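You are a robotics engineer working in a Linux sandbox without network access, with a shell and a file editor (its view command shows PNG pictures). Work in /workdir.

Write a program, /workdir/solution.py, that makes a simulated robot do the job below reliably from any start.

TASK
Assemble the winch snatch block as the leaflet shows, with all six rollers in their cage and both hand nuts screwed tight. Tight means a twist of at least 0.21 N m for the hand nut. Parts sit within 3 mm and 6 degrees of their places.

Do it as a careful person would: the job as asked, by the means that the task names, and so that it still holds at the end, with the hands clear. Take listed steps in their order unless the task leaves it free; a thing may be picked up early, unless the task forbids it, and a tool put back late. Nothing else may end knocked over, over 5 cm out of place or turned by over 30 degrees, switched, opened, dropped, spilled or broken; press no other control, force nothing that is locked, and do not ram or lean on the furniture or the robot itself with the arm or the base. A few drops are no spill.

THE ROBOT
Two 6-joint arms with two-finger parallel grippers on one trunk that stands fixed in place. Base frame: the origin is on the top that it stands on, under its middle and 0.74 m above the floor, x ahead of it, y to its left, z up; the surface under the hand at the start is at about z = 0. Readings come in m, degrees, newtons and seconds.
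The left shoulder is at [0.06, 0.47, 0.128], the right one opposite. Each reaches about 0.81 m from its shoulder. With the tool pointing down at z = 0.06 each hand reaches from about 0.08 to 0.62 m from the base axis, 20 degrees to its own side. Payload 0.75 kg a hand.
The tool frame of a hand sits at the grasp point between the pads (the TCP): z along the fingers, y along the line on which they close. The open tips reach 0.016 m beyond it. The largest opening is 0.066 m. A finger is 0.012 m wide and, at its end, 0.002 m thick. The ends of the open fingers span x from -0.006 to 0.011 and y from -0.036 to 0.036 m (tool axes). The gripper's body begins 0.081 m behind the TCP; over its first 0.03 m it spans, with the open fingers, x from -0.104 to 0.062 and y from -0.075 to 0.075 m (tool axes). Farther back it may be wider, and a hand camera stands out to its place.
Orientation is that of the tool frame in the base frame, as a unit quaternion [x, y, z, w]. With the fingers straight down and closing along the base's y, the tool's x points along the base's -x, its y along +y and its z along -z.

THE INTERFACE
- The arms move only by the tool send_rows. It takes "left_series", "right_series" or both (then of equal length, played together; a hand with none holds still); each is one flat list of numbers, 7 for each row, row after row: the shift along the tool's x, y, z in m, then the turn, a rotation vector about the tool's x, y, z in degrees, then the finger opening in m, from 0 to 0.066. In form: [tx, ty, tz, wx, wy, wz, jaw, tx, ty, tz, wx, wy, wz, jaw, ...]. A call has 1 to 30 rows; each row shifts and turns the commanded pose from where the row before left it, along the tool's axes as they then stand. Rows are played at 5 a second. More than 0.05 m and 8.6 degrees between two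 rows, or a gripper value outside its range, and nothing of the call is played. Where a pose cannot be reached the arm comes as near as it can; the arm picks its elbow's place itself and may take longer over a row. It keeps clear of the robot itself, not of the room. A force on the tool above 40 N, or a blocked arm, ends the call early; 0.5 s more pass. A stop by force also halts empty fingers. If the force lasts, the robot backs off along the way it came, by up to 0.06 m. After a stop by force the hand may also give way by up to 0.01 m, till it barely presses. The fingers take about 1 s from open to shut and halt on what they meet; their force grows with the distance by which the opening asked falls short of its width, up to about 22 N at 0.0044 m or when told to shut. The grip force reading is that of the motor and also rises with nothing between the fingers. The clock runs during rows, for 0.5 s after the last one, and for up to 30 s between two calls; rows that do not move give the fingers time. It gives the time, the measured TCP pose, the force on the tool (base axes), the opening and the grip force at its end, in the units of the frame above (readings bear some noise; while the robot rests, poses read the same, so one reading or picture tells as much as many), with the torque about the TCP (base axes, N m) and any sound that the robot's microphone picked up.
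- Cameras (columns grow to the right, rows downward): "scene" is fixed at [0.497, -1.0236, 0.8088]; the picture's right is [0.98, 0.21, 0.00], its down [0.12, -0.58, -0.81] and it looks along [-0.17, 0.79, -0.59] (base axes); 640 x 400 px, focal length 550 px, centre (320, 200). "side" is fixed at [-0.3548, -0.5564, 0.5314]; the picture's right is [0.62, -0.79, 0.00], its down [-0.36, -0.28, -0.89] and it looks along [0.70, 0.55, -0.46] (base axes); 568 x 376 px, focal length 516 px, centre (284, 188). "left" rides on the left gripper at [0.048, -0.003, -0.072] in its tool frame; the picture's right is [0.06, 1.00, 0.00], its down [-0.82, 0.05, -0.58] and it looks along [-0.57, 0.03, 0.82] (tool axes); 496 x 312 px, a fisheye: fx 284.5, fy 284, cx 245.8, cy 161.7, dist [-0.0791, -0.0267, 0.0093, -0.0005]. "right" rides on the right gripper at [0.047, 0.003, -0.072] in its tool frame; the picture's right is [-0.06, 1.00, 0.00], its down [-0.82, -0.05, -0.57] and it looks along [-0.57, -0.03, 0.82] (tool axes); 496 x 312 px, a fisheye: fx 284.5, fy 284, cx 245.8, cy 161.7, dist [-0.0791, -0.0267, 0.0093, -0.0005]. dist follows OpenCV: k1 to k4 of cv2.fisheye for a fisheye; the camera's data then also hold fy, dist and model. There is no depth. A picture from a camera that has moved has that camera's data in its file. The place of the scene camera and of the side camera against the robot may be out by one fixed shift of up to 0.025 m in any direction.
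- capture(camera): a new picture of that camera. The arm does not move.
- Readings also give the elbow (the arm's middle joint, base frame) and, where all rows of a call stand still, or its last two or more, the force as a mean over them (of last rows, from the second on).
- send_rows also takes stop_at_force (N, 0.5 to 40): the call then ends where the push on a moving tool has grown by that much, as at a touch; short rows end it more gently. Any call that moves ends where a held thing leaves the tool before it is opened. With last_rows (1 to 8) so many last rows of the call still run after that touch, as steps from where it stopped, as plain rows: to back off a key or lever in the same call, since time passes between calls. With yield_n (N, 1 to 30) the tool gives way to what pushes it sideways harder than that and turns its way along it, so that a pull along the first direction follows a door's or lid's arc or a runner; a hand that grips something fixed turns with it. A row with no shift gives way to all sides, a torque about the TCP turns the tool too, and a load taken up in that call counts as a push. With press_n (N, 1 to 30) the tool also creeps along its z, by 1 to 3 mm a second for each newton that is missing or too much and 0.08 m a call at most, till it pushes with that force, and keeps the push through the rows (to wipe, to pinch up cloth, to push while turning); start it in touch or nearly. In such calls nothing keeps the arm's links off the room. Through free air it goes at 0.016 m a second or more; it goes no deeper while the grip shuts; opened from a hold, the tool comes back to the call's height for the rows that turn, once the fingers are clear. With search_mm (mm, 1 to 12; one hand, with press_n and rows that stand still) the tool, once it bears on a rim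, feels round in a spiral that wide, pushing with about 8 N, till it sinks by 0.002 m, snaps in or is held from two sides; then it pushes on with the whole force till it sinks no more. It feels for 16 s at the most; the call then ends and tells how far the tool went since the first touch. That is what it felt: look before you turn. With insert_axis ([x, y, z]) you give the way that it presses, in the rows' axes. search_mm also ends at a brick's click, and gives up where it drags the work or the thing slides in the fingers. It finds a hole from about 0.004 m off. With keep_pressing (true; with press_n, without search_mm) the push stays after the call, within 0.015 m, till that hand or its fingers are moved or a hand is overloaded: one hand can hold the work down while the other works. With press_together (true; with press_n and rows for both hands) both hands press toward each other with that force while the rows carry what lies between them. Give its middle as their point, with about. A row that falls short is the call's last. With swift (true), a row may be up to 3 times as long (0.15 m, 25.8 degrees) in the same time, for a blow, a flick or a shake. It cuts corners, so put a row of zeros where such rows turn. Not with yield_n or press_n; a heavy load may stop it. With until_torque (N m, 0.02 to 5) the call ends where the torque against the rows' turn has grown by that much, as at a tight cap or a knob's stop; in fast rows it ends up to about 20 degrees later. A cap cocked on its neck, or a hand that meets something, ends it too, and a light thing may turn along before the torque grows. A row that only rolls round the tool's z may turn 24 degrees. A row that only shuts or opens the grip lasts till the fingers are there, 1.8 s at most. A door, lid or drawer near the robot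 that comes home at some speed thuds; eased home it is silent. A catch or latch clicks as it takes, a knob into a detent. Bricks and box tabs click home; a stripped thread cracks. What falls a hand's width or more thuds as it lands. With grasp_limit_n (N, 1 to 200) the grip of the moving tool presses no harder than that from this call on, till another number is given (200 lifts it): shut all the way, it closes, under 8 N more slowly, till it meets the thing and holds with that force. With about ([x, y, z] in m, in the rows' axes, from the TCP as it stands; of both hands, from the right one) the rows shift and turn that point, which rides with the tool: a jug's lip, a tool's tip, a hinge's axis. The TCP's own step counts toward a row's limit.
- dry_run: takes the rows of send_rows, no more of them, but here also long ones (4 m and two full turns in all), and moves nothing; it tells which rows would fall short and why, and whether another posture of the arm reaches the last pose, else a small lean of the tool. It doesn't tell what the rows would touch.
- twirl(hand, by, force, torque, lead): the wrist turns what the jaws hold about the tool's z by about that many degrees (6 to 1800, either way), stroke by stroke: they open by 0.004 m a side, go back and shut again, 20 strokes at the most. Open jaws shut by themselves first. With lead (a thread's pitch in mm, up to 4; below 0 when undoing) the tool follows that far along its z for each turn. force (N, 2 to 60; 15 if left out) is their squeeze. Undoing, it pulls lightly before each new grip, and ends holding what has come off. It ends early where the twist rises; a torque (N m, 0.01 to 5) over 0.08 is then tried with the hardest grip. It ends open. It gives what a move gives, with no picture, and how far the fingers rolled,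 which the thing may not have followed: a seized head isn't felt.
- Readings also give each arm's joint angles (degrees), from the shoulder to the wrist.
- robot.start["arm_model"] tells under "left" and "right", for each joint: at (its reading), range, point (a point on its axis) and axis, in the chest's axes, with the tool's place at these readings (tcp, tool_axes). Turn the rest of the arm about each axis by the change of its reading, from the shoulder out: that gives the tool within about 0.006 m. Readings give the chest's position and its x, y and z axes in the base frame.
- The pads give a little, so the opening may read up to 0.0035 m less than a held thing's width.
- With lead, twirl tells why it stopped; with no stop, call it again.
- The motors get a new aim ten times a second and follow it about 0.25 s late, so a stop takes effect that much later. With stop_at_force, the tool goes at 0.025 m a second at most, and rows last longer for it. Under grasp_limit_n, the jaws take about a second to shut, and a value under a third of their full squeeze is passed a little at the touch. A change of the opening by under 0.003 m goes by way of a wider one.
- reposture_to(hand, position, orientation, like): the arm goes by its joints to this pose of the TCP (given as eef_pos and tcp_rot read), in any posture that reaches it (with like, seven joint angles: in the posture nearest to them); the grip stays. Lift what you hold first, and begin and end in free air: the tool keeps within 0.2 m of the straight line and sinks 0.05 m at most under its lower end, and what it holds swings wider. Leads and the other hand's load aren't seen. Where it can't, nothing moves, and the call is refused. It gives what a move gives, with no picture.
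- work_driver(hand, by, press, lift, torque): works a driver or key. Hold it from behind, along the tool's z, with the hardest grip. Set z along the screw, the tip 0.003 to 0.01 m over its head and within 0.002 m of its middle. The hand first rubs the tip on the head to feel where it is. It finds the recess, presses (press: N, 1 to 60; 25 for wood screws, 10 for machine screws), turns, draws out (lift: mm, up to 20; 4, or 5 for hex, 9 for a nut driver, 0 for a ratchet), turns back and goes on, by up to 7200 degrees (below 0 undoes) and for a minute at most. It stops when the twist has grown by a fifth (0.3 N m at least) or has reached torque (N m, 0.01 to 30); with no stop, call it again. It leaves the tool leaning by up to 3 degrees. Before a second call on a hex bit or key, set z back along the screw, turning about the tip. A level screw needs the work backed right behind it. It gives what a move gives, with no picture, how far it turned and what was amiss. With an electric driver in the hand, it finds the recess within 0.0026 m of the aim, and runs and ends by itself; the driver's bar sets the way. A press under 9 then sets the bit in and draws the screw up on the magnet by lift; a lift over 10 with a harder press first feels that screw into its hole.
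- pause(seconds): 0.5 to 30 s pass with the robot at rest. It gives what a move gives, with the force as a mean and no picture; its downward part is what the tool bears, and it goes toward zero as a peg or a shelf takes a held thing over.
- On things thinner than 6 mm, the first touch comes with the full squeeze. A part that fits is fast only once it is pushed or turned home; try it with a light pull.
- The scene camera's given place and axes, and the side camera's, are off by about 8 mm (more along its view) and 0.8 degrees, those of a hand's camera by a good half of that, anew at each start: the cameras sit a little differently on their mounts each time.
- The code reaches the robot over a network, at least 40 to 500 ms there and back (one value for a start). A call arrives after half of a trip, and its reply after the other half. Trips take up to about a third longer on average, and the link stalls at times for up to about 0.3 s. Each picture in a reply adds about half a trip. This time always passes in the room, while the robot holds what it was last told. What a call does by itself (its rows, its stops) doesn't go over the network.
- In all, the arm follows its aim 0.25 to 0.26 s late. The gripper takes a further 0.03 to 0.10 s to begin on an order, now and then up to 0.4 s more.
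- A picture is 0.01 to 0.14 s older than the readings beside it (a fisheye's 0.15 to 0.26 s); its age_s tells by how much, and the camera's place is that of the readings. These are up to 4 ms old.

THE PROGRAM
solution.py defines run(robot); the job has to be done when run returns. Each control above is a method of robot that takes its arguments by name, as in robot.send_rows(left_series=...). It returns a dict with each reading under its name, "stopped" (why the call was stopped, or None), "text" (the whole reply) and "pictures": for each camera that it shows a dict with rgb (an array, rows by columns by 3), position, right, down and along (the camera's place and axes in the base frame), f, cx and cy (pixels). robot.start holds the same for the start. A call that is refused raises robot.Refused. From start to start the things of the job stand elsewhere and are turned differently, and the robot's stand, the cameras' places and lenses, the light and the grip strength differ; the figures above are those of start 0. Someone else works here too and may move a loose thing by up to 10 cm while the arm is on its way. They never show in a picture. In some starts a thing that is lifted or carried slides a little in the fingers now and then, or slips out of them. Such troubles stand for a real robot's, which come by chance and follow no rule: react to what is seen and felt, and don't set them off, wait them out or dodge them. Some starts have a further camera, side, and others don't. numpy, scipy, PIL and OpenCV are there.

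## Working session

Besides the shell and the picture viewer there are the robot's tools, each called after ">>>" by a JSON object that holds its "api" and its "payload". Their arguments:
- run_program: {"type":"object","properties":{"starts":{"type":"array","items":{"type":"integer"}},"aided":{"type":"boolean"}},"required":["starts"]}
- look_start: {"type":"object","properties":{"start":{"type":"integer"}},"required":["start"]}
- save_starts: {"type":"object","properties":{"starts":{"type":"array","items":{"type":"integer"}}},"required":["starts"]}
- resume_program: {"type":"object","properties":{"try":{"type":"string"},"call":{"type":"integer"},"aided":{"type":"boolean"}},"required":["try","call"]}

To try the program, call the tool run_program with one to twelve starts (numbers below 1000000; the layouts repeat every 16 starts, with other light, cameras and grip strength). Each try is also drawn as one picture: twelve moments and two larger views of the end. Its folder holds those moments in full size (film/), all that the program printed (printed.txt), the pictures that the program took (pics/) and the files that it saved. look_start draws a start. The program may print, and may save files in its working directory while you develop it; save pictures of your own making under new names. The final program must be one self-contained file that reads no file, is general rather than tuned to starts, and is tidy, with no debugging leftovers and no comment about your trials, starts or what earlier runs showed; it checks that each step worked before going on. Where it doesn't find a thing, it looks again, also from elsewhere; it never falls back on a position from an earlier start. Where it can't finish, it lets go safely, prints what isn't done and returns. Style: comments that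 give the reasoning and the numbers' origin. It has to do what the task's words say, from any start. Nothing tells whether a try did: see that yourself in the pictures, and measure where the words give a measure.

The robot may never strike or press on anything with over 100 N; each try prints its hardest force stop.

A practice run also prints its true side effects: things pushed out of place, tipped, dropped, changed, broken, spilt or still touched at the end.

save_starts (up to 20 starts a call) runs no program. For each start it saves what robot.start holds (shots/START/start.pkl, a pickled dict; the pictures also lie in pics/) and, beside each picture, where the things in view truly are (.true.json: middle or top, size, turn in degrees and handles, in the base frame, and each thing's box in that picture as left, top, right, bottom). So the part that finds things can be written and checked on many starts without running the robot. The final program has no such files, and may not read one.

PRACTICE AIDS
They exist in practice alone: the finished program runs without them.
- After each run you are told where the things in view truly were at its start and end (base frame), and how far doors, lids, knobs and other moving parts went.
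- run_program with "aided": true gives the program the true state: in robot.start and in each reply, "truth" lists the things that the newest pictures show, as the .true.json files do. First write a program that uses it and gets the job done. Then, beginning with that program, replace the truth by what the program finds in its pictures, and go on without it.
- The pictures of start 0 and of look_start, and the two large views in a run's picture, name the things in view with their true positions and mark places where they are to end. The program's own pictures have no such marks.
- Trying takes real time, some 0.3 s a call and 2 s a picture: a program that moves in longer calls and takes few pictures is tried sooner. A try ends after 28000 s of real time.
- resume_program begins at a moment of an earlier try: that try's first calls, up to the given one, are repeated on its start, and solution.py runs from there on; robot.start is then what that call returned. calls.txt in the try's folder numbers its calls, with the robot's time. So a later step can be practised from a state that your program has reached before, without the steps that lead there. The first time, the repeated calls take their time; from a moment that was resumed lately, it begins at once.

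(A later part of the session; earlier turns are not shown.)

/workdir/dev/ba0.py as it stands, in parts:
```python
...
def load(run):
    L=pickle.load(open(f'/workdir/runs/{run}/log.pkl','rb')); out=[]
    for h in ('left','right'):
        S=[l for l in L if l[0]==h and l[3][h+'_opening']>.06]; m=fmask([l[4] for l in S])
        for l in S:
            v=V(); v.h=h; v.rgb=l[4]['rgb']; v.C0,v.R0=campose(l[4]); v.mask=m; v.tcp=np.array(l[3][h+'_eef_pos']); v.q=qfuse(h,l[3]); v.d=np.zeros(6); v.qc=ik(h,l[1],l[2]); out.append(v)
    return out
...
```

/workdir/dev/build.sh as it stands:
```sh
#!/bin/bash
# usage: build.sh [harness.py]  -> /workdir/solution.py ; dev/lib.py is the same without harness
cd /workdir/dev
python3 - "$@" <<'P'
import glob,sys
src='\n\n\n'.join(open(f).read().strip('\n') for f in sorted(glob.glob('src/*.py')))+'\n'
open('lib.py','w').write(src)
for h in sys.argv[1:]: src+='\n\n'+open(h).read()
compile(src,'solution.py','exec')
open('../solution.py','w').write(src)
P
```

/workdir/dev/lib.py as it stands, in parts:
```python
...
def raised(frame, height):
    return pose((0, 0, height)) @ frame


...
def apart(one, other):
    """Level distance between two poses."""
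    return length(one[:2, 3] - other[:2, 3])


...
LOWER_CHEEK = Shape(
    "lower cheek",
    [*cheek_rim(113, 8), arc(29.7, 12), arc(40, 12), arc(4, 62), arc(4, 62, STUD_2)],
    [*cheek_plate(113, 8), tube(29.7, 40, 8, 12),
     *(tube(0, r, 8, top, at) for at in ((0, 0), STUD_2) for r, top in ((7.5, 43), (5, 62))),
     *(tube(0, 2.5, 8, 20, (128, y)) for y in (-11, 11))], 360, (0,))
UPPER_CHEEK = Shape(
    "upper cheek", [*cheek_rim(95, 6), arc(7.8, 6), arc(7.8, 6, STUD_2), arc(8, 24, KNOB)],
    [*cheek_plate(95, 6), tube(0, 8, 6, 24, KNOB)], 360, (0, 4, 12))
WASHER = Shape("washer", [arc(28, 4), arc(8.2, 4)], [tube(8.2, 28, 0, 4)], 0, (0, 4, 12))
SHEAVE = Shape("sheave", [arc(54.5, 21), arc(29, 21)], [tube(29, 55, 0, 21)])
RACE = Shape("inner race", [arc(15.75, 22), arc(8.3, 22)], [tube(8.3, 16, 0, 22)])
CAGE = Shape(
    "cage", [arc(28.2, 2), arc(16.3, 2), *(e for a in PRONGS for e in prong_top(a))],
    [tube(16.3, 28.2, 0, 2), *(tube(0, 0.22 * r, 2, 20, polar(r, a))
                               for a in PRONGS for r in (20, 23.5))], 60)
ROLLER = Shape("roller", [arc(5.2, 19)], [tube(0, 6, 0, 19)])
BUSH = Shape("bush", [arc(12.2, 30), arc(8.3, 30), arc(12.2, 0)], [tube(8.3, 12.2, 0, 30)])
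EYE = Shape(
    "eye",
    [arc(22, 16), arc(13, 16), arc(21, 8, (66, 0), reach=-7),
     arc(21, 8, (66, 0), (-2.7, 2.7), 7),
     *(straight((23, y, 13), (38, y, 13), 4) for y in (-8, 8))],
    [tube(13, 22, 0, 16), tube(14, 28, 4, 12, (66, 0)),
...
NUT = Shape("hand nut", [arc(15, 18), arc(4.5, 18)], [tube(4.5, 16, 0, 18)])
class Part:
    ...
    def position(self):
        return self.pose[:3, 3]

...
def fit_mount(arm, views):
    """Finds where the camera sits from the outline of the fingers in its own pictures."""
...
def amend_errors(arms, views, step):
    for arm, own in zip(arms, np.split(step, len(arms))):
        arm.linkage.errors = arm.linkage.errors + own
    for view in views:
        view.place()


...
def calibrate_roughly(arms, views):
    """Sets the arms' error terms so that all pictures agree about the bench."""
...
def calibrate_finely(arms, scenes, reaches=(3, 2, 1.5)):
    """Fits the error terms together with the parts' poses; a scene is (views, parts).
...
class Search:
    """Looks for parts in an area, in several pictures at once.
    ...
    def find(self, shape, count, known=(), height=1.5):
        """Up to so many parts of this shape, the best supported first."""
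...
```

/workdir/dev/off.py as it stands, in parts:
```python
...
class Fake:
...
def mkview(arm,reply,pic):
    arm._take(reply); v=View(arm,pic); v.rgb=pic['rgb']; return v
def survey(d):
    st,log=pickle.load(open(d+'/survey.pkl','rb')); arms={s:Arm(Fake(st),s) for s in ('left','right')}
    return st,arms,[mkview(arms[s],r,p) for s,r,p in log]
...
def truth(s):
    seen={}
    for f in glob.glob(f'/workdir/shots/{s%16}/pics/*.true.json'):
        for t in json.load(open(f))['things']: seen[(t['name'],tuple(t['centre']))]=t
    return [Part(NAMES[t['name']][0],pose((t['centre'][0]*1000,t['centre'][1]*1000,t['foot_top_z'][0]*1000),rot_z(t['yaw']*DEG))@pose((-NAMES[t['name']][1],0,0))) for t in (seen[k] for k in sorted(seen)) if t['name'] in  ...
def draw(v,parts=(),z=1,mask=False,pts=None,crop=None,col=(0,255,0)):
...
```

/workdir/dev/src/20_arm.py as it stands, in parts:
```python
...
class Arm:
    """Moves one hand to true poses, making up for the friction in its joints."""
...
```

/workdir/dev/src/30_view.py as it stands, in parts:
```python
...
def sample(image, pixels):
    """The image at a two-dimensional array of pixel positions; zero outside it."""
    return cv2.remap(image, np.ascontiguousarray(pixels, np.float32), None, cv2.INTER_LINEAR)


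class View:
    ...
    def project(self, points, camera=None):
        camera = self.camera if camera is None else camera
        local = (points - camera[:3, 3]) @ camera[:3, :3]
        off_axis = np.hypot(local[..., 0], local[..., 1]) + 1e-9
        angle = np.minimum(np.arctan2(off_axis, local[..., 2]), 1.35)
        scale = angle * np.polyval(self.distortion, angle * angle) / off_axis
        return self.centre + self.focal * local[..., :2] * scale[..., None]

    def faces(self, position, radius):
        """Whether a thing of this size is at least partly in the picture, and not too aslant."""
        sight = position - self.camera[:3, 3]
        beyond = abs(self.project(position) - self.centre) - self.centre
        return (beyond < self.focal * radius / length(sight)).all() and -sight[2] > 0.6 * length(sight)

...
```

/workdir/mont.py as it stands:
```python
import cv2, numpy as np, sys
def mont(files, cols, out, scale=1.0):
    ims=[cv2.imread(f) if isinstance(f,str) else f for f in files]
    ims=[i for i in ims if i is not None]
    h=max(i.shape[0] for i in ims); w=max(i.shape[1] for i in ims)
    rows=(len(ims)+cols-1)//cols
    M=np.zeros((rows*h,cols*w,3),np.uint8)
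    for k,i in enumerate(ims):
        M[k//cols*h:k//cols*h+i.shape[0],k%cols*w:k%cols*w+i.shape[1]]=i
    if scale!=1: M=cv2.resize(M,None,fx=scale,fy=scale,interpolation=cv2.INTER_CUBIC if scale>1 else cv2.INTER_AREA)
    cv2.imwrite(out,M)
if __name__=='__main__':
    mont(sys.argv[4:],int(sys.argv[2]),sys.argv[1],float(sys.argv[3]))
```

```bash
cd /workdir; sed -i 's/^    z = 6$/    z = 12   # the usual height of a spot: most lie on parts and tray rims/' dev/src/40_fit.py; dev/build.sh; cat > /tmp/b.py <<'E'
from off import *
ims=[]
for s in range(16):
    st=pickle.load(open(f'shots/{s}/start.pkl','rb')); p=st['pictures']['right']; a=Arm(Fake(st),'right'); best=None
    for h in ('left','right'):
        a=Arm(Fake(st),h); v=mkview(a,st,st['pictures'][h]); px=v.project(np.array([425,-55,10.]))
        if h=='left': ims.append(cv2.resize(cv2.getRectSubPix(np.ascontiguousarray(v.rgb[...,::-1]),(110,170),(float(px[0]),float(px[1]))),None,fx=1.8,fy=1.8))
    print(s,[(t.shape.name[:3],*t.position[:2].round().astype(int).tolist()) for t in truth(s) if abs(t.position[1]+55)<40 and t.position[0]>330], sum(t.shape is ROLLER for t in truth(s)))
mont(ims,8,'v/a.png')
E
./py /tmp/b.py; grep -h '"name"' shots/*/pics/*.true.json | sort | uniq -c | head -20
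```

```text
0 [] 6
1 [] 6
2 [('inn', 430, -34)] 6
3 [('inn', 478, -18)] 6
4 [('eye', 360, -49), ('rol', 487, -49)] 6
5 [('rol', 460, -44)] 6
6 [('rol', 471, -20)] 6
7 [('bus', 341, -71)] 6
8 [] 6
9 [('inn', 389, -58), ('bus', 457, -33)] 6
10 [('rol', 424, -58)] 6
11 [('rol', 438, -29)] 6
12 [('rol', 502, -30)] 6
13 [('rol', 338, -54)] 6
14 [('rol', 465, -63)] 6
15 [] 6
      1 {"time_s": 0.0, "things": [{"name": "lower cheek", "centre": [0.192, 0.103, 0.031], "size": [0.2, 0.122, 0.063], "yaw": 172.0, "tilt": 0, "foot_top_z": [0.0, 0.063], "box": [198, 189, 249, 212]}, {"name": "thrust washer", "centre": [0.333, -0.133, 0.014], "size": [0.056, 0.056, 0.004], "yaw": -90.0, "tilt": 0, "foot_top_z": [0.012, 0.016], "box": [288, 214, 306, 221]}, {"name": "thrust washer", "centre": [0.333, -0.211, 0.014], "size": [0.056, 0.056, 0.004], "yaw": -90.0, "tilt": 0, "foot_top_z": [0.012, 0.016], "box": [300, 221, 319, 229]}, {"name": "inner race", "centre": [0.434, -0.002, 0.011], "size": [0.032, 0.032, 0.022], "yaw": -168.0, "tilt": 0, "foot_top_z": [0.0, 0.022], "box": [300, 199, 310, 208]}, {"name": "rope sheave", "centre": [0.305, 0.41, 0.015], "size": [0.11, 0.11, 0.021], "yaw": -90.0, "tilt": 0, "foot_top_z": [0.004, 0.025], "box": [212, 174, 240, 186]}, {"name": "roller cage", "centre": [0.203, 0.25, 0.01], "size": [0.056, 0.056, 0.02], "yaw": 95.0, "tilt": 0, "foot_top_z": [0.0, 0.02], "box": [208, 189, 223, 199]}, {"name": "steel roller", "centre": [0.297, -0.377, 0.01], "size": [0.012, 0.012, 0.019], "yaw": -129.0, "tilt": 0, "foot_top_z": [0.0, 0.019], "box": [327, 243, 331, 251]}, {"name": "steel roller", "centre": [0.48, 0.017, 0.01], "size": [0.012, 0.012, 0.019], "yaw": -28.0, "tilt": 0, "foot_top_z": [0.0, 0.019]}, {"name": "steel roller", "centre": [0.201, -0.413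, 0.01], "size": [0.012, 0.012, 0.019], "yaw": -71.0, "tilt": 0, "foot_top_z": [0.0, 0.019], "box": [302, 254, 306, 262]}, {"name": "steel roller", "centre": [0.24, -0.381, 0.01], "size": [0.012, 0.012, 0.019], "yaw": -34.0, "tilt": 0, "foot_top_z": [0.0, 0.019], "box": [309, 247, 313, 255]}, {"name": "steel roller", "centre": [0.26, -0.054, 0.01], "size": [0.012, 0.012, 0.019], "yaw": 176.0, "tilt": 0, "foot_top_z": [0.0, 0.019]}, {"name": "steel roller", "centre": [0.495, -0.118, 0.014], "size": [0.012, 0.012, 0.019], "yaw": 5.0, "tilt": 0, "foot_top_z": [0.004, 0.023]}, {"name": "spacer bush", "centre": [0.341, -0.071, 0.015], "size": [0.025, 0.025, 0.03], "yaw": -171.0, "tilt": 0, "foot_top_z": [0.0, 0.03], "box": [286, 206, 294, 215]}, {"name": "anchor eye", "centre": [0.451, -0.23, 0.012], "size": [0.116, 0.056, 0.016], "yaw": 151.0, "tilt": 1, "foot_top_z": [0.003, 0.021], "box": [327, 217, 365, 227]}, {"name": "upper cheek", "centre": [0.439, 0.367, 0.024], "size": [0.182, 0.122, 0.024], "yaw": -90.0, "tilt": 0, "foot_top_z": [0.012, 0.036], "box": [243, 173, 275, 185]}, {"name": "hand nut", "centre": [0.478, -0.357, 0.009], "size": [0.032, 0.032, 0.018], "yaw": 104.0, "tilt": 0, "foot_top_z": [0.0, 0.018], "box": [373, 230, 385, 239]}]}
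      1 {"time_s": 0.0, "things": [{"name": "lower cheek", "centre": [0.192, 0.103, 0.031], "size": [0.2, 0.122, 0.063], "yaw": 172.0, "tilt": 0, "foot_top_z": [0.0, 0.063], "box": [223, 172, 320, 214]}, {"name": "thrust washer", "centre": [0.333, -0.133, 0.014], "size": [0.056, 0.056, 0.004], "yaw": -90.0, "tilt": 0, "foot_top_z": [0.012, 0.016], "box": [336, 235, 371, 251]}, {"name": "thrust washer", "centre": [0.333, -0.211, 0.014], "size": [0.056, 0.056, 0.004], "yaw": -90.0, "tilt": 0, "foot_top_z": [0.012, 0.016], "box": [341, 255, 379, 275]}, {"name": "inner race", "centre": [0.434, -0.002, 0.011], "size": [0.032, 0.032, 0.022], "yaw": -168.0, "tilt": 0, "foot_top_z": [0.0, 0.022], "box": [389, 206, 406, 222]}, {"name": "rope sheave", "centre": [0.305, 0.41, 0.015], "size": [0.11, 0.11, 0.021], "yaw": -90.0, "tilt": 0, "foot_top_z": [0.004, 0.025], "box": [296, 148, 338, 166]}, {"name": "roller cage", "centre": [0.203, 0.25, 0.01], "size": [0.056, 0.056, 0.02], "yaw": 95.0, "tilt": 0, "foot_top_z": [0.0, 0.02], "box": [266, 169, 290, 184]}, {"name": "steel roller", "centre": [0.297, -0.377, 0.01], "size": [0.012, 0.012, 0.019], "yaw": -129.0, "tilt": 0, "foot_top_z": [0.0, 0.019], "box": [344, 325, 355, 344]}, {"name": "steel roller", "centre": [0.48, 0.017, 0.01], "size": [0.012, 0.012, 0.019], "yaw": -28.0, "tilt": 0, "foot_top_z": [0.0, 0.019], "box": [416, 205, 422, 216]}, {"name": "steel roller", "centre": [0.201, -0.413, 0.01], "size": [0.012, 0.012, 0.019], "yaw": -71.0, "tilt": 0, "foot_top_z": [0.0, 0.019], "box": [259, 347, 271, 367]}, {"name": "steel roller", "centre": [0.24, -0.381, 0.01], "size": [0.012, 0.012, 0.019], "yaw": -34.0, "tilt": 0, "foot_top_z": [0.0, 0.019], "box": [295, 328, 305, 348]}, {"name": "steel roller", "centre": [0.26, -0.054, 0.01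], "size": [0.012, 0.012, 0.019], "yaw": 176.0, "tilt": 0, "foot_top_z": [0.0, 0.019], "box": [304, 221, 311, 233]}, {"name": "steel roller", "centre": [0.495, -0.118, 0.014], "size": [0.012, 0.012, 0.019], "yaw": 5.0, "tilt": 0, "foot_top_z": [0.004, 0.023], "box": [444, 231, 452, 244]}, {"name": "spacer bush", "centre": [0.341, -0.071, 0.015], "size": [0.025, 0.025, 0.03], "yaw": -171.0, "tilt": 0, "foot_top_z": [0.0, 0.03], "box": [346, 217, 361, 232]}, {"name": "anchor eye", "centre": [0.451, -0.23, 0.012], "size": [0.116, 0.056, 0.016], "yaw": 151.0, "tilt": 1, "foot_top_z": [0.003, 0.021], "box": [403, 255, 483, 288]}, {"name": "upper cheek", "centre": [0.439, 0.367, 0.024], "size": [0.182, 0.122, 0.024], "yaw": -90.0, "tilt": 0, "foot_top_z": [0.012, 0.036], "box": [345, 151, 391, 172]}, {"name": "hand nut", "centre": [0.478, -0.357, 0.009], "size": [0.032, 0.032, 0.018], "yaw": 104.0, "tilt": 0, "foot_top_z": [0.0, 0.018], "box": [480, 308, 508, 333]}]}
      1 {"time_s": 0.0, "things": [{"name": "lower cheek", "centre": [0.192, 0.103, 0.031], "size": [0.2, 0.122, 0.063], "yaw": 172.0, "tilt": 0, "foot_top_z": [0.0, 0.063], "box": [269, -104, 438, 76]}, {"name": "thrust washer", "centre": [0.333, -0.133, 0.014], "size": [0.056, 0.056, 0.004], "yaw": -90.0, "tilt": 0, "foot_top_z": [0.012, 0.016], "box": [94, 61, 144, 115]}, {"name": "thrust washer", "centre": [0.333, -0.211, 0.014], "size": [0.056, 0.056, 0.004], "yaw": -90.0, "tilt": 0, "foot_top_z": [0.012, 0.016], "box": [45, 66, 87, 119]}, {"name": "inner race", "centre": [0.434, -0.002, 0.011], "size": [0.032, 0.032, 0.022], "yaw": -168.0, "tilt": 0, "foot_top_z": [0.0, 0.022], "box": [220, 152, 249, 184]}, {"name": "rope sheave", "centre": [0.305, 0.41, 0.015], "size": [0.11, 0.11, 0.021], "yaw": -90.0, "tilt":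 0, "foot_top_z": [0.004, 0.025], "box": [464, 66, 512, 146]}, {"name": "roller cage", "centre": [0.203, 0.25, 0.01], "size": [0.056, 0.056, 0.02], "yaw": 95.0, "tilt": 0, "foot_top_z": [0.0, 0.02], "box": [417, -13, 474, 53]}, {"name": "steel roller", "centre": [0.297, -0.377, 0.01], "size": [0.012, 0.012, 0.019], "yaw": -129.0, "tilt": 0, "foot_top_z": [0.0, 0.019], "box": [-9, 77, 2, 91]}, {"name": "steel roller", "centre": [0.48, 0.017, 0.01], "size": [0.012, 0.012, 0.019], "yaw": -28.0, "tilt": 0, "foot_top_z": [0.0, 0.019], "box": [243, 190, 253, 205]}, {"name": "steel roller", "centre": [0.201, -0.413, 0.01], "size": [0.012, 0.012, 0.019], "yaw": -71.0, "tilt": 0, "foot_top_z": [0.0, 0.019], "box": [-14, 27, -8, 39]}, {"name": "steel roller", "centre": [0.24, -0.381, 0.01], "size": [0.012, 0.012, 0.019], "yaw": -34.0, "tilt": 0, "foot_top_z": [0.0, 0.019], "box": [-14, 43, 0, 60]}, {"name": "steel roller", "centre": [0.26, -0.054, 0.01], "size": [0.012, 0.012, 0.019], "yaw": 176.0, "tilt": 0, "foot_top_z": [0.0, 0.019], "box": [181, 12, 197, 26]}, {"name": "steel roller", "centre": [0.495, -0.118, 0.014], "size": [0.012, 0.012, 0.019], "yaw": 5.0, "tilt": 0, "foot_top_z": [0.004, 0.023], "box": [142, 195, 154, 211]}, {"name": "spacer bush", "centre": [0.341, -0.071, 0.015], "size": [0.025, 0.025, 0.03], "yaw": -171.0, "tilt": 0, "foot_top_z": [0.0, 0.03], "box": [156, 78, 187, 112]}, {"name": "anchor eye", "centre": [0.451, -0.23, 0.012], "size": [0.116, 0.056, 0.016], "yaw": 151.0, "tilt": 1, "foot_top_z": [0.003, 0.021], "box": [63, 138, 82, 204]}, {"name": "upper cheek", "centre": [0.439, 0.367, 0.024], "size": [0.182, 0.122, 0.024], "yaw": -90.0, "tilt": 0, "foot_top_z": [0.012, 0.036], "box": [421, 144, 485, 205]}, {"name": "hand nut", "centre": [0.478, -0.357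, 0.009], "size": [0.032, 0.032, 0.018], "yaw": 104.0, "tilt": 0, "foot_top_z": [0.0, 0.018]}]}
      1 {"time_s": 0.0, "things": [{"name": "lower cheek", "centre": [0.192, 0.103, 0.031], "size": [0.2, 0.122, 0.063], "yaw": 172.0, "tilt": 0, "foot_top_z": [0.0, 0.063], "box": [450, -33, 516, 72]}, {"name": "thrust washer", "centre": [0.333, -0.133, 0.014], "size": [0.056, 0.056, 0.004], "yaw": -90.0, "tilt": 0, "foot_top_z": [0.012, 0.016], "box": [414, 27, 450, 72]}, {"name": "thrust washer", "centre": [0.333, -0.211, 0.014], "size": [0.056, 0.056, 0.004], "yaw": -90.0, "tilt": 0, "foot_top_z": [0.012, 0.016], "box": [374, 17, 416, 63]}, {"name": "inner race", "centre": [0.434, -0.002, 0.011], "size": [0.032, 0.032, 0.022], "yaw": -168.0, "tilt": 0, "foot_top_z": [0.0, 0.022], "box": [457, 100, 474, 122]}, {"name": "rope sheave", "centre": [0.305, 0.41, 0.015], "size": [0.11, 0.11, 0.021], "yaw": -90.0, "tilt": 0, "foot_top_z": [0.004, 0.025]}, {"name": "roller cage", "centre": [0.203, 0.25, 0.01], "size": [0.056, 0.056, 0.02], "yaw": 95.0, "tilt": 0, "foot_top_z": [0.0, 0.02]}, {"name": "steel roller", "centre": [0.297, -0.377, 0.01], "size": [0.012, 0.012, 0.019], "yaw": -129.0, "tilt": 0, "foot_top_z": [0.0, 0.019], "box": [277, -5, 290, 5]}, {"name": "steel roller", "centre": [0.48, 0.017, 0.01], "size": [0.012, 0.012, 0.019], "yaw": -28.0, "tilt": 0, "foot_top_z": [0.0, 0.019], "box": [461, 127, 468, 137]}, {"name": "steel roller", "centre": [0.201, -0.413, 0.01], "size": [0.012, 0.012, 0.019], "yaw": -71.0, "tilt": 0, "foot_top_z": [0.0, 0.019], "box": [247, -70, 258, -61]}, {"name": "steel roller", "centre": [0.24, -0.381, 0.01], "size": [0.012, 0.012, 0.019], "yaw": -34.0, "tilt": 0, "foot_top_z": [0.0, 0.019], "box": [272, -45, 286, -35]}, {"name": "steel roller",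 "centre": [0.26, -0.054, 0.01], "size": [0.012, 0.012, 0.019], "yaw": 176.0, "tilt": 0, "foot_top_z": [0.0, 0.019], "box": [454, 15, 468, 29]}, {"name": "steel roller", "centre": [0.495, -0.118, 0.014], "size": [0.012, 0.012, 0.019], "yaw": 5.0, "tilt": 0, "foot_top_z": [0.004, 0.023]}, {"name": "spacer bush", "centre": [0.341, -0.071, 0.015], "size": [0.025, 0.025, 0.03], "yaw": -171.0, "tilt": 0, "foot_top_z": [0.0, 0.03], "box": [445, 50, 466, 74]}, {"name": "anchor eye", "centre": [0.451, -0.23, 0.012], "size": [0.116, 0.056, 0.016], "yaw": 151.0, "tilt": 1, "foot_top_z": [0.003, 0.021], "box": [364, 76, 403, 119]}, {"name": "upper cheek", "centre": [0.439, 0.367, 0.024], "size": [0.182, 0.122, 0.024], "yaw": -90.0, "tilt": 0, "foot_top_z": [0.012, 0.036], "box": [508, 101, 527, 145]}, {"name": "hand nut", "centre": [0.478, -0.357, 0.009], "size": [0.032, 0.032, 0.018], "yaw": 104.0, "tilt": 0, "foot_top_z": [0.0, 0.018], "box": [282, 116, 304, 141]}]}
      1 {"time_s": 0.0, "things": [{"name": "lower cheek", "centre": [0.198, 0.082, 0.031], "size": [0.2, 0.122, 0.063], "yaw": -149.0, "tilt": 0, "foot_top_z": [0.0, 0.063], "box": [167, 195, 230, 265]}, {"name": "thrust washer", "centre": [0.333, -0.133, 0.014], "size": [0.056, 0.056, 0.004], "yaw": -90.0, "tilt": 0, "foot_top_z": [0.012, 0.016], "box": [312, 227, 343, 246]}, {"name": "thrust washer", "centre": [0.333, -0.211, 0.014], "size": [0.056, 0.056, 0.004], "yaw": -90.0, "tilt": 0, "foot_top_z": [0.012, 0.016], "box": [349, 241, 381, 261]}, {"name": "inner race", "centre": [0.492, -0.219, 0.015], "size": [0.032, 0.032, 0.022], "yaw": 173.0, "tilt": 0, "foot_top_z": [0.004, 0.026], "box": [400, 208, 418, 225]}, {"name": "rope sheave", "centre": [0.303, 0.397, 0.015], "size": [0.11, 0.11, 0.021], "yaw": -90.0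, "tilt": 0, "foot_top_z": [0.004, 0.025], "box": [108, 154, 157, 181]}, {"name": "roller cage", "centre": [0.421, 0.131, 0.01], "size": [0.056, 0.056, 0.02], "yaw": 149.0, "tilt": 0, "foot_top_z": [0.0, 0.02], "box": [239, 173, 264, 192]}, {"name": "steel roller", "centre": [0.456, -0.124, 0.014], "size": [0.012, 0.012, 0.019], "yaw": -21.0, "tilt": 0, "foot_top_z": [0.004, 0.023], "box": [354, 204, 361, 215]}, {"name": "steel roller", "centre": [0.321, -0.062, 0.01], "size": [0.012, 0.012, 0.019], "yaw": -143.0, "tilt": 0, "foot_top_z": [0.0, 0.019], "box": [290, 223, 296, 234]}, {"name": "steel roller", "centre": [0.322, -0.307, 0.014], "size": [0.012, 0.012, 0.019], "yaw": 67.0, "tilt": 0, "foot_top_z": [0.004, 0.023], "box": [408, 268, 417, 281]}, {"name": "steel roller", "centre": [0.196, -0.268, 0.01], "size": [0.012, 0.012, 0.019], "yaw": -83.0, "tilt": 0, "foot_top_z": [0.0, 0.019], "box": [347, 299, 356, 314]}, {"name": "steel roller", "centre": [0.222, -0.065, 0.01], "size": [0.012, 0.012, 0.019], "yaw": -144.0, "tilt": 0, "foot_top_z": [0.0, 0.019], "box": [257, 246, 264, 258]}, {"name": "steel roller", "centre": [0.299, -0.36, 0.01], "size": [0.012, 0.012, 0.019], "yaw": -139.0, "tilt": 0, "foot_top_z": [0.0, 0.019], "box": [433, 290, 442, 303]}, {"name": "spacer bush", "centre": [0.134, -0.269, 0.015], "size": [0.025, 0.025, 0.03], "yaw": -171.0, "tilt": 0, "foot_top_z": [0.0, 0.03], "box": [321, 313, 339, 340]}, {"name": "anchor eye", "centre": [0.12, -0.16, 0.008], "size": [0.116, 0.056, 0.016], "yaw": -143.0, "tilt": 1, "foot_top_z": [-0.001, 0.017], "box": [245, 277, 283, 333]}, {"name": "upper cheek", "centre": [0.437, 0.354, 0.024], "size": [0.182, 0.122, 0.024], "yaw": -90.0, "tilt": 0, "foot_top_z": [0.012, 0.036], "box": [155, 141, 217, 166]}, {"name":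 "hand nut", "centre": [0.57, -0.202, 0.009], "size": [0.032, 0.032, 0.018], "yaw": 167.0, "tilt": 0, "foot_top_z": [0.0, 0.018], "box": [410, 194, 426, 208]}]}
      1 {"time_s": 0.0, "things": [{"name": "lower cheek", "centre": [0.198, 0.082, 0.031], "size": [0.2, 0.122, 0.063], "yaw": -149.0, "tilt": 0, "foot_top_z": [0.0, 0.063], "box": [253, 166, 328, 202]}, {"name": "thrust washer", "centre": [0.333, -0.133, 0.014], "size": [0.056, 0.056, 0.004], "yaw": -90.0, "tilt": 0, "foot_top_z": [0.012, 0.016], "box": [316, 240, 342, 258]}, {"name": "thrust washer", "centre": [0.333, -0.211, 0.014], "size": [0.056, 0.056, 0.004], "yaw": -90.0, "tilt": 0, "foot_top_z": [0.012, 0.016], "box": [308, 263, 335, 284]}, {"name": "inner race", "centre": [0.492, -0.219, 0.015], "size": [0.032, 0.032, 0.022], "yaw": 173.0, "tilt": 0, "foot_top_z": [0.004, 0.026], "box": [391, 278, 408, 297]}, {"name": "rope sheave", "centre": [0.303, 0.397, 0.015], "size": [0.11, 0.11, 0.021], "yaw": -90.0, "tilt": 0, "foot_top_z": [0.004, 0.025], "box": [346, 119, 373, 143]}, {"name": "roller cage", "centre": [0.421, 0.131, 0.01], "size": [0.056, 0.056, 0.02], "yaw": 149.0, "tilt": 0, "foot_top_z": [0.0, 0.02], "box": [373, 178, 395, 197]}, {"name": "steel roller", "centre": [0.456, -0.124, 0.014], "size": [0.012, 0.012, 0.019], "yaw": -21.0, "tilt": 0, "foot_top_z": [0.004, 0.023], "box": [384, 249, 390, 259]}, {"name": "steel roller", "centre": [0.321, -0.062, 0.01], "size": [0.012, 0.012, 0.019], "yaw": -143.0, "tilt": 0, "foot_top_z": [0.0, 0.019]}, {"name": "steel roller", "centre": [0.322, -0.307, 0.014], "size": [0.012, 0.012, 0.019], "yaw": 67.0, "tilt": 0, "foot_top_z": [0.004, 0.023], "box": [302, 302, 309, 312]}, {"name": "steel roller", "centre": [0.196, -0.268, 0.01], "size": [0.012, 0.012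, 0.019], "yaw": -83.0, "tilt": 0, "foot_top_z": [0.0, 0.019], "box": [245, 279, 252, 290]}, {"name": "steel roller", "centre": [0.222, -0.065, 0.01], "size": [0.012, 0.012, 0.019], "yaw": -144.0, "tilt": 0, "foot_top_z": [0.0, 0.019], "box": [284, 220, 290, 229]}, {"name": "steel roller", "centre": [0.299, -0.36, 0.01], "size": [0.012, 0.012, 0.019], "yaw": -139.0, "tilt": 0, "foot_top_z": [0.0, 0.019], "box": [283, 322, 290, 333]}, {"name": "spacer bush", "centre": [0.134, -0.269, 0.015], "size": [0.025, 0.025, 0.03], "yaw": -171.0, "tilt": 0, "foot_top_z": [0.0, 0.03], "box": [211, 269, 225, 288]}, {"name": "anchor eye", "centre": [0.12, -0.16, 0.008], "size": [0.116, 0.056, 0.016], "yaw": -143.0, "tilt": 1, "foot_top_z": [-0.001, 0.017], "box": [204, 232, 256, 259]}, {"name": "upper cheek", "centre": [0.437, 0.354, 0.024], "size": [0.182, 0.122, 0.024], "yaw": -90.0, "tilt": 0, "foot_top_z": [0.012, 0.036], "box": [378, 126, 421, 153]}, {"name": "hand nut", "centre": [0.57, -0.202, 0.009], "size": [0.032, 0.032, 0.018], "yaw": 167.0, "tilt": 0, "foot_top_z": [0.0, 0.018], "box": [431, 281, 448, 297]}]}
< truncated lines 23-31 >
      1 {"time_s": 0.0, "things": [{"name": "lower cheek", "centre": [0.243, 0.03, 0.031], "size": [0.2, 0.122, 0.063], "yaw": 7.0, "tilt": 0, "foot_top_z": [0.0, 0.063], "box": [37, -116, 211, 72]}, {"name": "thrust washer", "centre": [0.333, -0.133, 0.014], "size": [0.056, 0.056, 0.004], "yaw": -90.0, "tilt": 0, "foot_top_z": [0.012, 0.016], "box": [9, 35, 51, 93]}, {"name": "thrust washer", "centre": [0.333, -0.211, 0.014], "size": [0.056, 0.056, 0.004], "yaw": -90.0, "tilt": 0, "foot_top_z": [0.012, 0.016], "box": [-14, 48, 18, 102]}, {"name": "inner race", "centre": [0.316, -0.284, 0.015], "size": [0.032, 0.032, 0.022], "yaw": 149.0, "tilt":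 0, "foot_top_z": [0.004, 0.026], "box": [-29, 59, -8, 93]}, {"name": "rope sheave", "centre": [0.303, 0.397, 0.015], "size": [0.11, 0.11, 0.021], "yaw": -90.0, "tilt": 0, "foot_top_z": [0.004, 0.025], "box": [406, -12, 496, 106]}, {"name": "roller cage", "centre": [0.179, 0.202, 0.01], "size": [0.056, 0.056, 0.02], "yaw": 78.0, "tilt": 0, "foot_top_z": [0.0, 0.02], "box": [282, -112, 364, -57]}, {"name": "steel roller", "centre": [0.471, -0.02, 0.01], "size": [0.012, 0.012, 0.019], "yaw": 91.0, "tilt": 0, "foot_top_z": [0.0, 0.019]}, {"name": "steel roller", "centre": [0.404, -0.217, 0.014], "size": [0.012, 0.012, 0.019], "yaw": -159.0, "tilt": 0, "foot_top_z": [0.004, 0.023], "box": [1, 113, 12, 127]}, {"name": "steel roller", "centre": [0.405, -0.156, 0.014], "size": [0.012, 0.012, 0.019], "yaw": -94.0, "tilt": 0, "foot_top_z": [0.004, 0.023], "box": [22, 109, 34, 124]}, {"name": "steel roller", "centre": [0.176, -0.104, 0.01], "size": [0.012, 0.012, 0.019], "yaw": 25.0, "tilt": 0, "foot_top_z": [0.0, 0.019], "box": [33, -62, 65, -32]}, {"name": "steel roller", "centre": [0.309, -0.376, 0.01], "size": [0.012, 0.012, 0.019], "yaw": 30.0, "tilt": 0, "foot_top_z": [0.0, 0.019]}, {"name": "steel roller", "centre": [0.18, -0.248, 0.01], "size": [0.012, 0.012, 0.019], "yaw": 55.0, "tilt": 0, "foot_top_z": [0.0, 0.019]}, {"name": "spacer bush", "centre": [0.466, 0.135, 0.015], "size": [0.025, 0.025, 0.03], "yaw": 67.0, "tilt": 0, "foot_top_z": [0.0, 0.03], "box": [230, 140, 254, 174]}, {"name": "anchor eye", "centre": [0.469, -0.206, 0.012], "size": [0.116, 0.056, 0.016], "yaw": -90.0, "tilt": 1, "foot_top_z": [0.003, 0.021]}, {"name": "upper cheek", "centre": [0.437, 0.354, 0.024], "size": [0.182, 0.122, 0.024], "yaw": -90.0, "tilt": 0, "foot_top_z": [0.012, 0.036], "box":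 [379, 91, 462, 151]}, {"name": "hand nut", "centre": [0.417, 0.028, 0.009], "size": [0.032, 0.032, 0.018], "yaw": -165.0, "tilt": 0, "foot_top_z": [0.0, 0.018], "box": [131, 99, 159, 131]}]}
      1 {"time_s": 0.0, "things": [{"name": "lower cheek", "centre": [0.243, 0.083, 0.031], "size": [0.2, 0.122, 0.063], "yaw": -107.0, "tilt": 0, "foot_top_z": [0.0, 0.063], "box": [-12, -66, 61, 33]}, {"name": "thrust washer", "centre": [0.333, -0.133, 0.014], "size": [0.056, 0.056, 0.004], "yaw": -90.0, "tilt": 0, "foot_top_z": [0.012, 0.016]}, {"name": "thrust washer", "centre": [0.333, -0.211, 0.014], "size": [0.056, 0.056, 0.004], "yaw": -90.0, "tilt": 0, "foot_top_z": [0.012, 0.016]}, {"name": "inner race", "centre": [0.122, -0.322, 0.011], "size": [0.032, 0.032, 0.022], "yaw": 113.0, "tilt": 0, "foot_top_z": [0.0, 0.022]}, {"name": "rope sheave", "centre": [0.301, 0.407, 0.015], "size": [0.11, 0.11, 0.021], "yaw": -92.0, "tilt": 0, "foot_top_z": [0.004, 0.025], "box": [103, -93, 242, 19]}, {"name": "roller cage", "centre": [0.396, 0.126, 0.01], "size": [0.056, 0.056, 0.02], "yaw": -49.0, "tilt": 0, "foot_top_z": [0.0, 0.02], "box": [-17, 40, 22, 97]}, {"name": "steel roller", "centre": [0.282, -0.078, 0.01], "size": [0.012, 0.012, 0.019], "yaw": -117.0, "tilt": 0, "foot_top_z": [0.0, 0.019]}, {"name": "steel roller", "centre": [0.424, -0.058, 0.01], "size": [0.012, 0.012, 0.019], "yaw": 135.0, "tilt": 0, "foot_top_z": [0.0, 0.019]}, {"name": "steel roller", "centre": [0.228, -0.099, 0.01], "size": [0.012, 0.012, 0.019], "yaw": -23.0, "tilt": 0, "foot_top_z": [0.0, 0.019]}, {"name": "steel roller", "centre": [0.325, -0.346, 0.01], "size": [0.012, 0.012, 0.019], "yaw": 153.0, "tilt": 0, "foot_top_z": [0.0, 0.019]}, {"name": "steel roller", "centre": [0.318, -0.39, 0.01], "size":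 [0.012, 0.012, 0.019], "yaw": 78.0, "tilt": 0, "foot_top_z": [0.0, 0.019]}, {"name": "steel roller", "centre": [0.209, -0.163, 0.01], "size": [0.012, 0.012, 0.019], "yaw": -174.0, "tilt": 0, "foot_top_z": [0.0, 0.019]}, {"name": "spacer bush", "centre": [0.453, -0.01, 0.015], "size": [0.025, 0.025, 0.03], "yaw": 33.0, "tilt": 0, "foot_top_z": [0.0, 0.03], "box": [-34, 101, -20, 125]}, {"name": "anchor eye", "centre": [0.469, -0.206, 0.012], "size": [0.116, 0.056, 0.016], "yaw": -90.0, "tilt": 1, "foot_top_z": [0.003, 0.021]}, {"name": "upper cheek", "centre": [0.433, 0.358, 0.024], "size": [0.182, 0.122, 0.024], "yaw": -92.0, "tilt": 0, "foot_top_z": [0.012, 0.036], "box": [55, 16, 218, 139]}, {"name": "hand nut", "centre": [0.162, -0.225, 0.009], "size": [0.032, 0.032, 0.018], "yaw": -22.0, "tilt": 0, "foot_top_z": [0.0, 0.018]}]}
      1 {"time_s": 0.0, "things": [{"name": "lower cheek", "centre": [0.243, 0.083, 0.031], "size": [0.2, 0.122, 0.063], "yaw": -107.0, "tilt": 0, "foot_top_z": [0.0, 0.063], "box": [207, 139, 264, 186]}, {"name": "thrust washer", "centre": [0.333, -0.133, 0.014], "size": [0.056, 0.056, 0.004], "yaw": -90.0, "tilt": 0, "foot_top_z": [0.012, 0.016], "box": [302, 148, 320, 166]}, {"name": "thrust washer", "centre": [0.333, -0.211, 0.014], "size": [0.056, 0.056, 0.004], "yaw": -90.0, "tilt": 0, "foot_top_z": [0.012, 0.016], "box": [326, 156, 345, 173]}, {"name": "inner race", "centre": [0.122, -0.322, 0.011], "size": [0.032, 0.032, 0.022], "yaw": 113.0, "tilt": 0, "foot_top_z": [0.0, 0.022], "box": [346, 235, 358, 247]}, {"name": "rope sheave", "centre": [0.301, 0.407, 0.015], "size": [0.11, 0.11, 0.021], "yaw": -92.0, "tilt": 0, "foot_top_z": [0.004, 0.025], "box": [128, 100, 165, 134]}, {"name": "roller cage", "centre": [0.396, 0.126, 0.01], "size":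 [0.056, 0.056, 0.02], "yaw": -49.0, "tilt": 0, "foot_top_z": [0.0, 0.02], "box": [230, 107, 248, 126]}, {"name": "steel roller", "centre": [0.282, -0.078, 0.01], "size": [0.012, 0.012, 0.019], "yaw": -117.0, "tilt": 0, "foot_top_z": [0.0, 0.019]}, {"name": "steel roller", "centre": [0.424, -0.058, 0.01], "size": [0.012, 0.012, 0.019], "yaw": 135.0, "tilt": 0, "foot_top_z": [0.0, 0.019]}, {"name": "steel roller", "centre": [0.228, -0.099, 0.01], "size": [0.012, 0.012, 0.019], "yaw": -23.0, "tilt": 0, "foot_top_z": [0.0, 0.019]}, {"name": "steel roller", "centre": [0.325, -0.346, 0.01], "size": [0.012, 0.012, 0.019], "yaw": 153.0, "tilt": 0, "foot_top_z": [0.0, 0.019]}, {"name": "steel roller", "centre": [0.318, -0.39, 0.01], "size": [0.012, 0.012, 0.019], "yaw": 78.0, "tilt": 0, "foot_top_z": [0.0, 0.019]}, {"name": "steel roller", "centre": [0.209, -0.163, 0.01], "size": [0.012, 0.012, 0.019], "yaw": -174.0, "tilt": 0, "foot_top_z": [0.0, 0.019]}, {"name": "spacer bush", "centre": [0.453, -0.01, 0.015], "size": [0.025, 0.025, 0.03], "yaw": 33.0, "tilt": 0, "foot_top_z": [0.0, 0.03], "box": [281, 106, 289, 118]}, {"name": "anchor eye", "centre": [0.469, -0.206, 0.012], "size": [0.116, 0.056, 0.016], "yaw": -90.0, "tilt": 1, "foot_top_z": [0.003, 0.021], "box": [327, 115, 363, 137]}, {"name": "upper cheek", "centre": [0.433, 0.358, 0.024], "size": [0.182, 0.122, 0.024], "yaw": -92.0, "tilt": 0, "foot_top_z": [0.012, 0.036], "box": [149, 66, 203, 100]}, {"name": "hand nut", "centre": [0.162, -0.225, 0.009], "size": [0.032, 0.032, 0.018], "yaw": -22.0, "tilt": 0, "foot_top_z": [0.0, 0.018], "box": [319, 213, 330, 224]}]}
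      1 {"time_s": 0.0, "things": [{"name": "lower cheek", "centre": [0.243, 0.083, 0.031], "size": [0.2, 0.122, 0.063], "yaw": -107.0, "tilt": 0, "foot_top_z": [0.0, 0.063], "box": [327, 170, 400, 220]}, {"name": "thrust washer", "centre": [0.333, -0.133, 0.014], "size": [0.056, 0.056, 0.004], "yaw": -90.0, "tilt": 0, "foot_top_z": [0.012, 0.016], "box": [362, 240, 397, 258]}, {"name": "thrust washer", "centre": [0.333, -0.211, 0.014], "size": [0.056, 0.056, 0.004], "yaw": -90.0, "tilt": 0, "foot_top_z": [0.012, 0.016], "box": [347, 261, 386, 282]}, {"name": "inner race", "centre": [0.122, -0.322, 0.011], "size": [0.032, 0.032, 0.022], "yaw": 113.0, "tilt": 0, "foot_top_z": [0.0, 0.022], "box": [190, 270, 214, 295]}, {"name": "rope sheave", "centre": [0.301, 0.407, 0.015], "size": [0.11, 0.11, 0.021], "yaw": -92.0, "tilt": 0, "foot_top_z": [0.004, 0.025], "box": [395, 151, 438, 170]}, {"name": "roller cage", "centre": [0.396, 0.126, 0.01], "size": [0.056, 0.056, 0.02], "yaw": -49.0, "tilt": 0, "foot_top_z": [0.0, 0.02], "box": [424, 193, 453, 212]}, {"name": "steel roller", "centre": [0.282, -0.078, 0.01], "size": [0.012, 0.012, 0.019], "yaw": -117.0, "tilt": 0, "foot_top_z": [0.0, 0.019], "box": [355, 227, 362, 234]}, {"name": "steel roller", "centre": [0.424, -0.058, 0.01], "size": [0.012, 0.012, 0.019], "yaw": 135.0, "tilt": 0, "foot_top_z": [0.0, 0.019], "box": [438, 235, 446, 247]}, {"name": "steel roller", "centre": [0.228, -0.099, 0.01], "size": [0.012, 0.012, 0.019], "yaw": -23.0, "tilt": 0, "foot_top_z": [0.0, 0.019], "box": [321, 227, 328, 239]}, {"name": "steel roller", "centre": [0.325, -0.346, 0.01], "size": [0.012, 0.012, 0.019], "yaw": 153.0, "tilt": 0, "foot_top_z": [0.0, 0.019], "box": [327, 315, 337, 332]}, {"name": "steel roller", "centre": [0.318, -0.39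, 0.01], "size": [0.012, 0.012, 0.019], "yaw": 78.0, "tilt": 0, "foot_top_z": [0.0, 0.019], "box": [309, 333, 319, 352]}, {"name": "steel roller", "centre": [0.209, -0.163, 0.01], "size": [0.012, 0.012, 0.019], "yaw": -174.0, "tilt": 0, "foot_top_z": [0.0, 0.019], "box": [298, 240, 305, 253]}, {"name": "spacer bush", "centre": [0.453, -0.01, 0.015], "size": [0.025, 0.025, 0.03], "yaw": 33.0, "tilt": 0, "foot_top_z": [0.0, 0.03], "box": [454, 219, 470, 241]}, {"name": "anchor eye", "centre": [0.469, -0.206, 0.012], "size": [0.116, 0.056, 0.016], "yaw": -90.0, "tilt": 1, "foot_top_z": [0.003, 0.021], "box": [438, 264, 481, 314]}, {"name": "upper cheek", "centre": [0.433, 0.358, 0.024], "size": [0.182, 0.122, 0.024], "yaw": -92.0, "tilt": 0, "foot_top_z": [0.012, 0.036], "box": [443, 160, 494, 183]}, {"name": "hand nut", "centre": [0.162, -0.225, 0.009], "size": [0.032, 0.032, 0.018], "yaw": -22.0, "tilt": 0, "foot_top_z": [0.0, 0.018], "box": [248, 249, 268, 267]}]}
      1 {"time_s": 0.0, "things": [{"name": "lower cheek", "centre": [0.243, 0.083, 0.031], "size": [0.2, 0.122, 0.063], "yaw": -107.0, "tilt": 0, "foot_top_z": [0.0, 0.063], "box": [410, -20, 496, 77]}, {"name": "thrust washer", "centre": [0.333, -0.133, 0.014], "size": [0.056, 0.056, 0.004], "yaw": -90.0, "tilt": 0, "foot_top_z": [0.012, 0.016], "box": [346, 36, 386, 77]}, {"name": "thrust washer", "centre": [0.333, -0.211, 0.014], "size": [0.056, 0.056, 0.004], "yaw": -90.0, "tilt": 0, "foot_top_z": [0.012, 0.016], "box": [297, 35, 338, 75]}, {"name": "inner race", "centre": [0.122, -0.322, 0.011], "size": [0.032, 0.032, 0.022], "yaw": 113.0, "tilt": 0, "foot_top_z": [0.0, 0.022], "box": [217, -79, 242, -60]}, {"name": "rope sheave", "centre": [0.301, 0.407, 0.015], "size": [0.11, 0.11, 0.021], "yaw": -92.0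, "tilt": 0, "foot_top_z": [0.004, 0.025], "box": [506, 58, 522, 100]}, {"name": "roller cage", "centre": [0.396, 0.126, 0.01], "size": [0.056, 0.056, 0.02], "yaw": -49.0, "tilt": 0, "foot_top_z": [0.0, 0.02], "box": [453, 83, 479, 118]}, {"name": "steel roller", "centre": [0.282, -0.078, 0.01], "size": [0.012, 0.012, 0.019], "yaw": -117.0, "tilt": 0, "foot_top_z": [0.0, 0.019], "box": [390, 24, 401, 35]}, {"name": "steel roller", "centre": [0.424, -0.058, 0.01], "size": [0.012, 0.012, 0.019], "yaw": 135.0, "tilt": 0, "foot_top_z": [0.0, 0.019]}, {"name": "steel roller", "centre": [0.228, -0.099, 0.01], "size": [0.012, 0.012, 0.019], "yaw": -23.0, "tilt": 0, "foot_top_z": [0.0, 0.019], "box": [376, -9, 390, 2]}, {"name": "steel roller", "centre": [0.325, -0.346, 0.01], "size": [0.012, 0.012, 0.019], "yaw": 153.0, "tilt": 0, "foot_top_z": [0.0, 0.019], "box": [219, 48, 229, 59]}, {"name": "steel roller", "centre": [0.318, -0.39, 0.01], "size": [0.012, 0.012, 0.019], "yaw": 78.0, "tilt": 0, "foot_top_z": [0.0, 0.019], "box": [189, 47, 200, 57]}, {"name": "steel roller", "centre": [0.209, -0.163, 0.01], "size": [0.012, 0.012, 0.019], "yaw": -174.0, "tilt": 0, "foot_top_z": [0.0, 0.019], "box": [338, -25, 352, -15]}, {"name": "spacer bush", "centre": [0.453, -0.01, 0.015], "size": [0.025, 0.025, 0.03], "yaw": 33.0, "tilt": 0, "foot_top_z": [0.0, 0.03]}, {"name": "anchor eye", "centre": [0.469, -0.206, 0.012], "size": [0.116, 0.056, 0.016], "yaw": -90.0, "tilt": 1, "foot_top_z": [0.003, 0.021], "box": [284, 120, 351, 152]}, {"name": "upper cheek", "centre": [0.433, 0.358, 0.024], "size": [0.182, 0.122, 0.024], "yaw": -92.0, "tilt": 0, "foot_top_z": [0.012, 0.036], "box": [490, 90, 524, 140]}, {"name": "hand nut", "centre": [0.162, -0.225, 0.009], "size": [0.032, 0.032, 0.018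], "yaw": -22.0, "tilt": 0, "foot_top_z": [0.0, 0.018], "box": [287, -61, 315, -40]}]}
```

View /workdir/v/a.png

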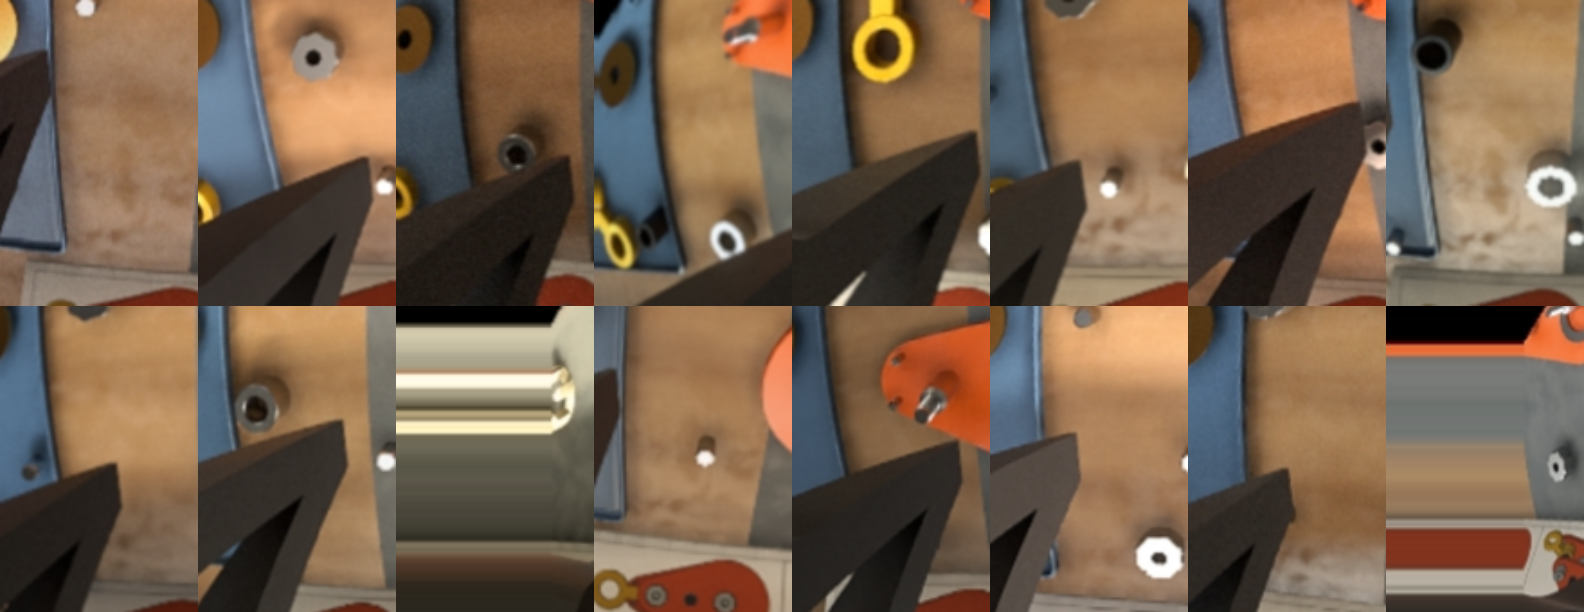

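```bash
cd /workdir
cat >> dev/off.py <<'E'
def show(P,T):
    for p in P:
        d=min((q for q in T if q.shape is p.shape),key=lambda q:apart(q.pose,p.pose),default=None)
        print(f'   {p.shape.name:12s}{p.support:.2f}',p.position.round(),(p.position-d.position).round(1) if d and apart(d.pose,p.pose)<12 else 'FALSE')
def crops(V,pos,parts=(),z=3,size=150,n=8):
    return ([draw(v,parts,z,True,crop=(np.array(pos,float),size)) for v in V if v.faces(np.array(pos,float),0) and sample(v.clear,v.project(np.array([[pos]],float)))[0,0]]+[np.zeros((size,size,3),np.uint8)]*n)[:n]
E
cat > /tmp/a.py <<'E'
from off import *
ims=[]
for s in (1,10):
    st,arms,V=survey(f'runs/006_start{s}'); T=truth(s); A=list(arms.values()); t=time.time()
    for a in A: fit_mount(a,[v for v in V if v.arm is a])
    calibrate_roughly(A,V)
    S=Search(V); P=[]
    for sh,n in ((LOWER_CHEEK,1),(UPPER_CHEEK,1),(SHEAVE,1),(WASHER,2)): P+=S.find(sh,n,P,6)
    print([round(p.position[2],1) for p in P])
    dz=-P[0].position[2]
    for p in P: p.pose=raised(p.pose,dz)
    amend_errors(A,V,np.tile(np.eye(18)[12]*dz,2))
    calibrate_finely(A,[(V,P)]); print([round(p.position[2],1) for p in P])
    S=Search(V)
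    for sh,n in ((EYE,1),(CAGE,1),(RACE,1),(NUT,2),(BUSH,1),(ROLLER,6)):
        F=S.find(sh,n+1+(sh is ROLLER),P); P+=F[:n]
    show(F,T)
    ims+=crops(V,(480,-57,19),F)
    if s==1:
        for p in T:
            if p.shape is ROLLER and p.position[2]==0: ims+=crops(V,p.position+(0,4,19),F)
mont(ims,8,'v/a.png')
E
./py /tmp/a.py
```

```text
[np.float64(1.7), np.float64(9.7), np.float64(4.8), np.float64(11.3), np.float64(10.4)]
[np.float64(-0.0), np.float64(5.1), np.float64(3.2), np.float64(12.0), np.float64(11.8)]
   roller      0.86 [ 191. -368.   -0.] [ 4.1  1.2 -0.3]
   roller      0.81 [ 406. -242.    4.] [2.  4.7 0.4]
   roller      0.80 [ 494. -121.    4.] [0.5 6.2 0.3]
   roller      0.80 [483. -53.   0.] FALSE
   roller      0.80 [ 181. -278.   -0.] [ 2.4  1.4 -0.4]
   roller      0.70 [303. -54.  -1.] [-0.3  2.9 -0.6]
   roller      0.66 [456.   3.  -2.] [-0.4  6.8 -1.6]
   roller      0.45 [540. 216.   1.] FALSE
[np.float64(2.3), np.float64(11.0), np.float64(5.4), np.float64(12.0), np.float64(12.0)]
[np.float64(0.2), np.float64(11.9), np.float64(4.1), np.float64(12.0), np.float64(11.9)]
   roller      0.86 [483. -57.   0.] FALSE
   roller      0.67 [ 209. -162.   -1.] [-0.1  0.6 -0.5]
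   roller      0.62 [640. 385.   0.] FALSE
   roller      0.56 [ 326. -346.   -1.] [ 1.   0.2 -0.6]
   roller      0.55 [ 319. -389.   -1.] [ 0.7  0.8 -0.6]
   roller      0.54 [228. -99.  -0.] [-0.3  0.5 -0.2]
   roller      0.52 [424. -56.   0.] [-0.5  2.3  0.2]
   roller      0.52 [281. -77.  -0.] [-1.4  0.7 -0.4]
```

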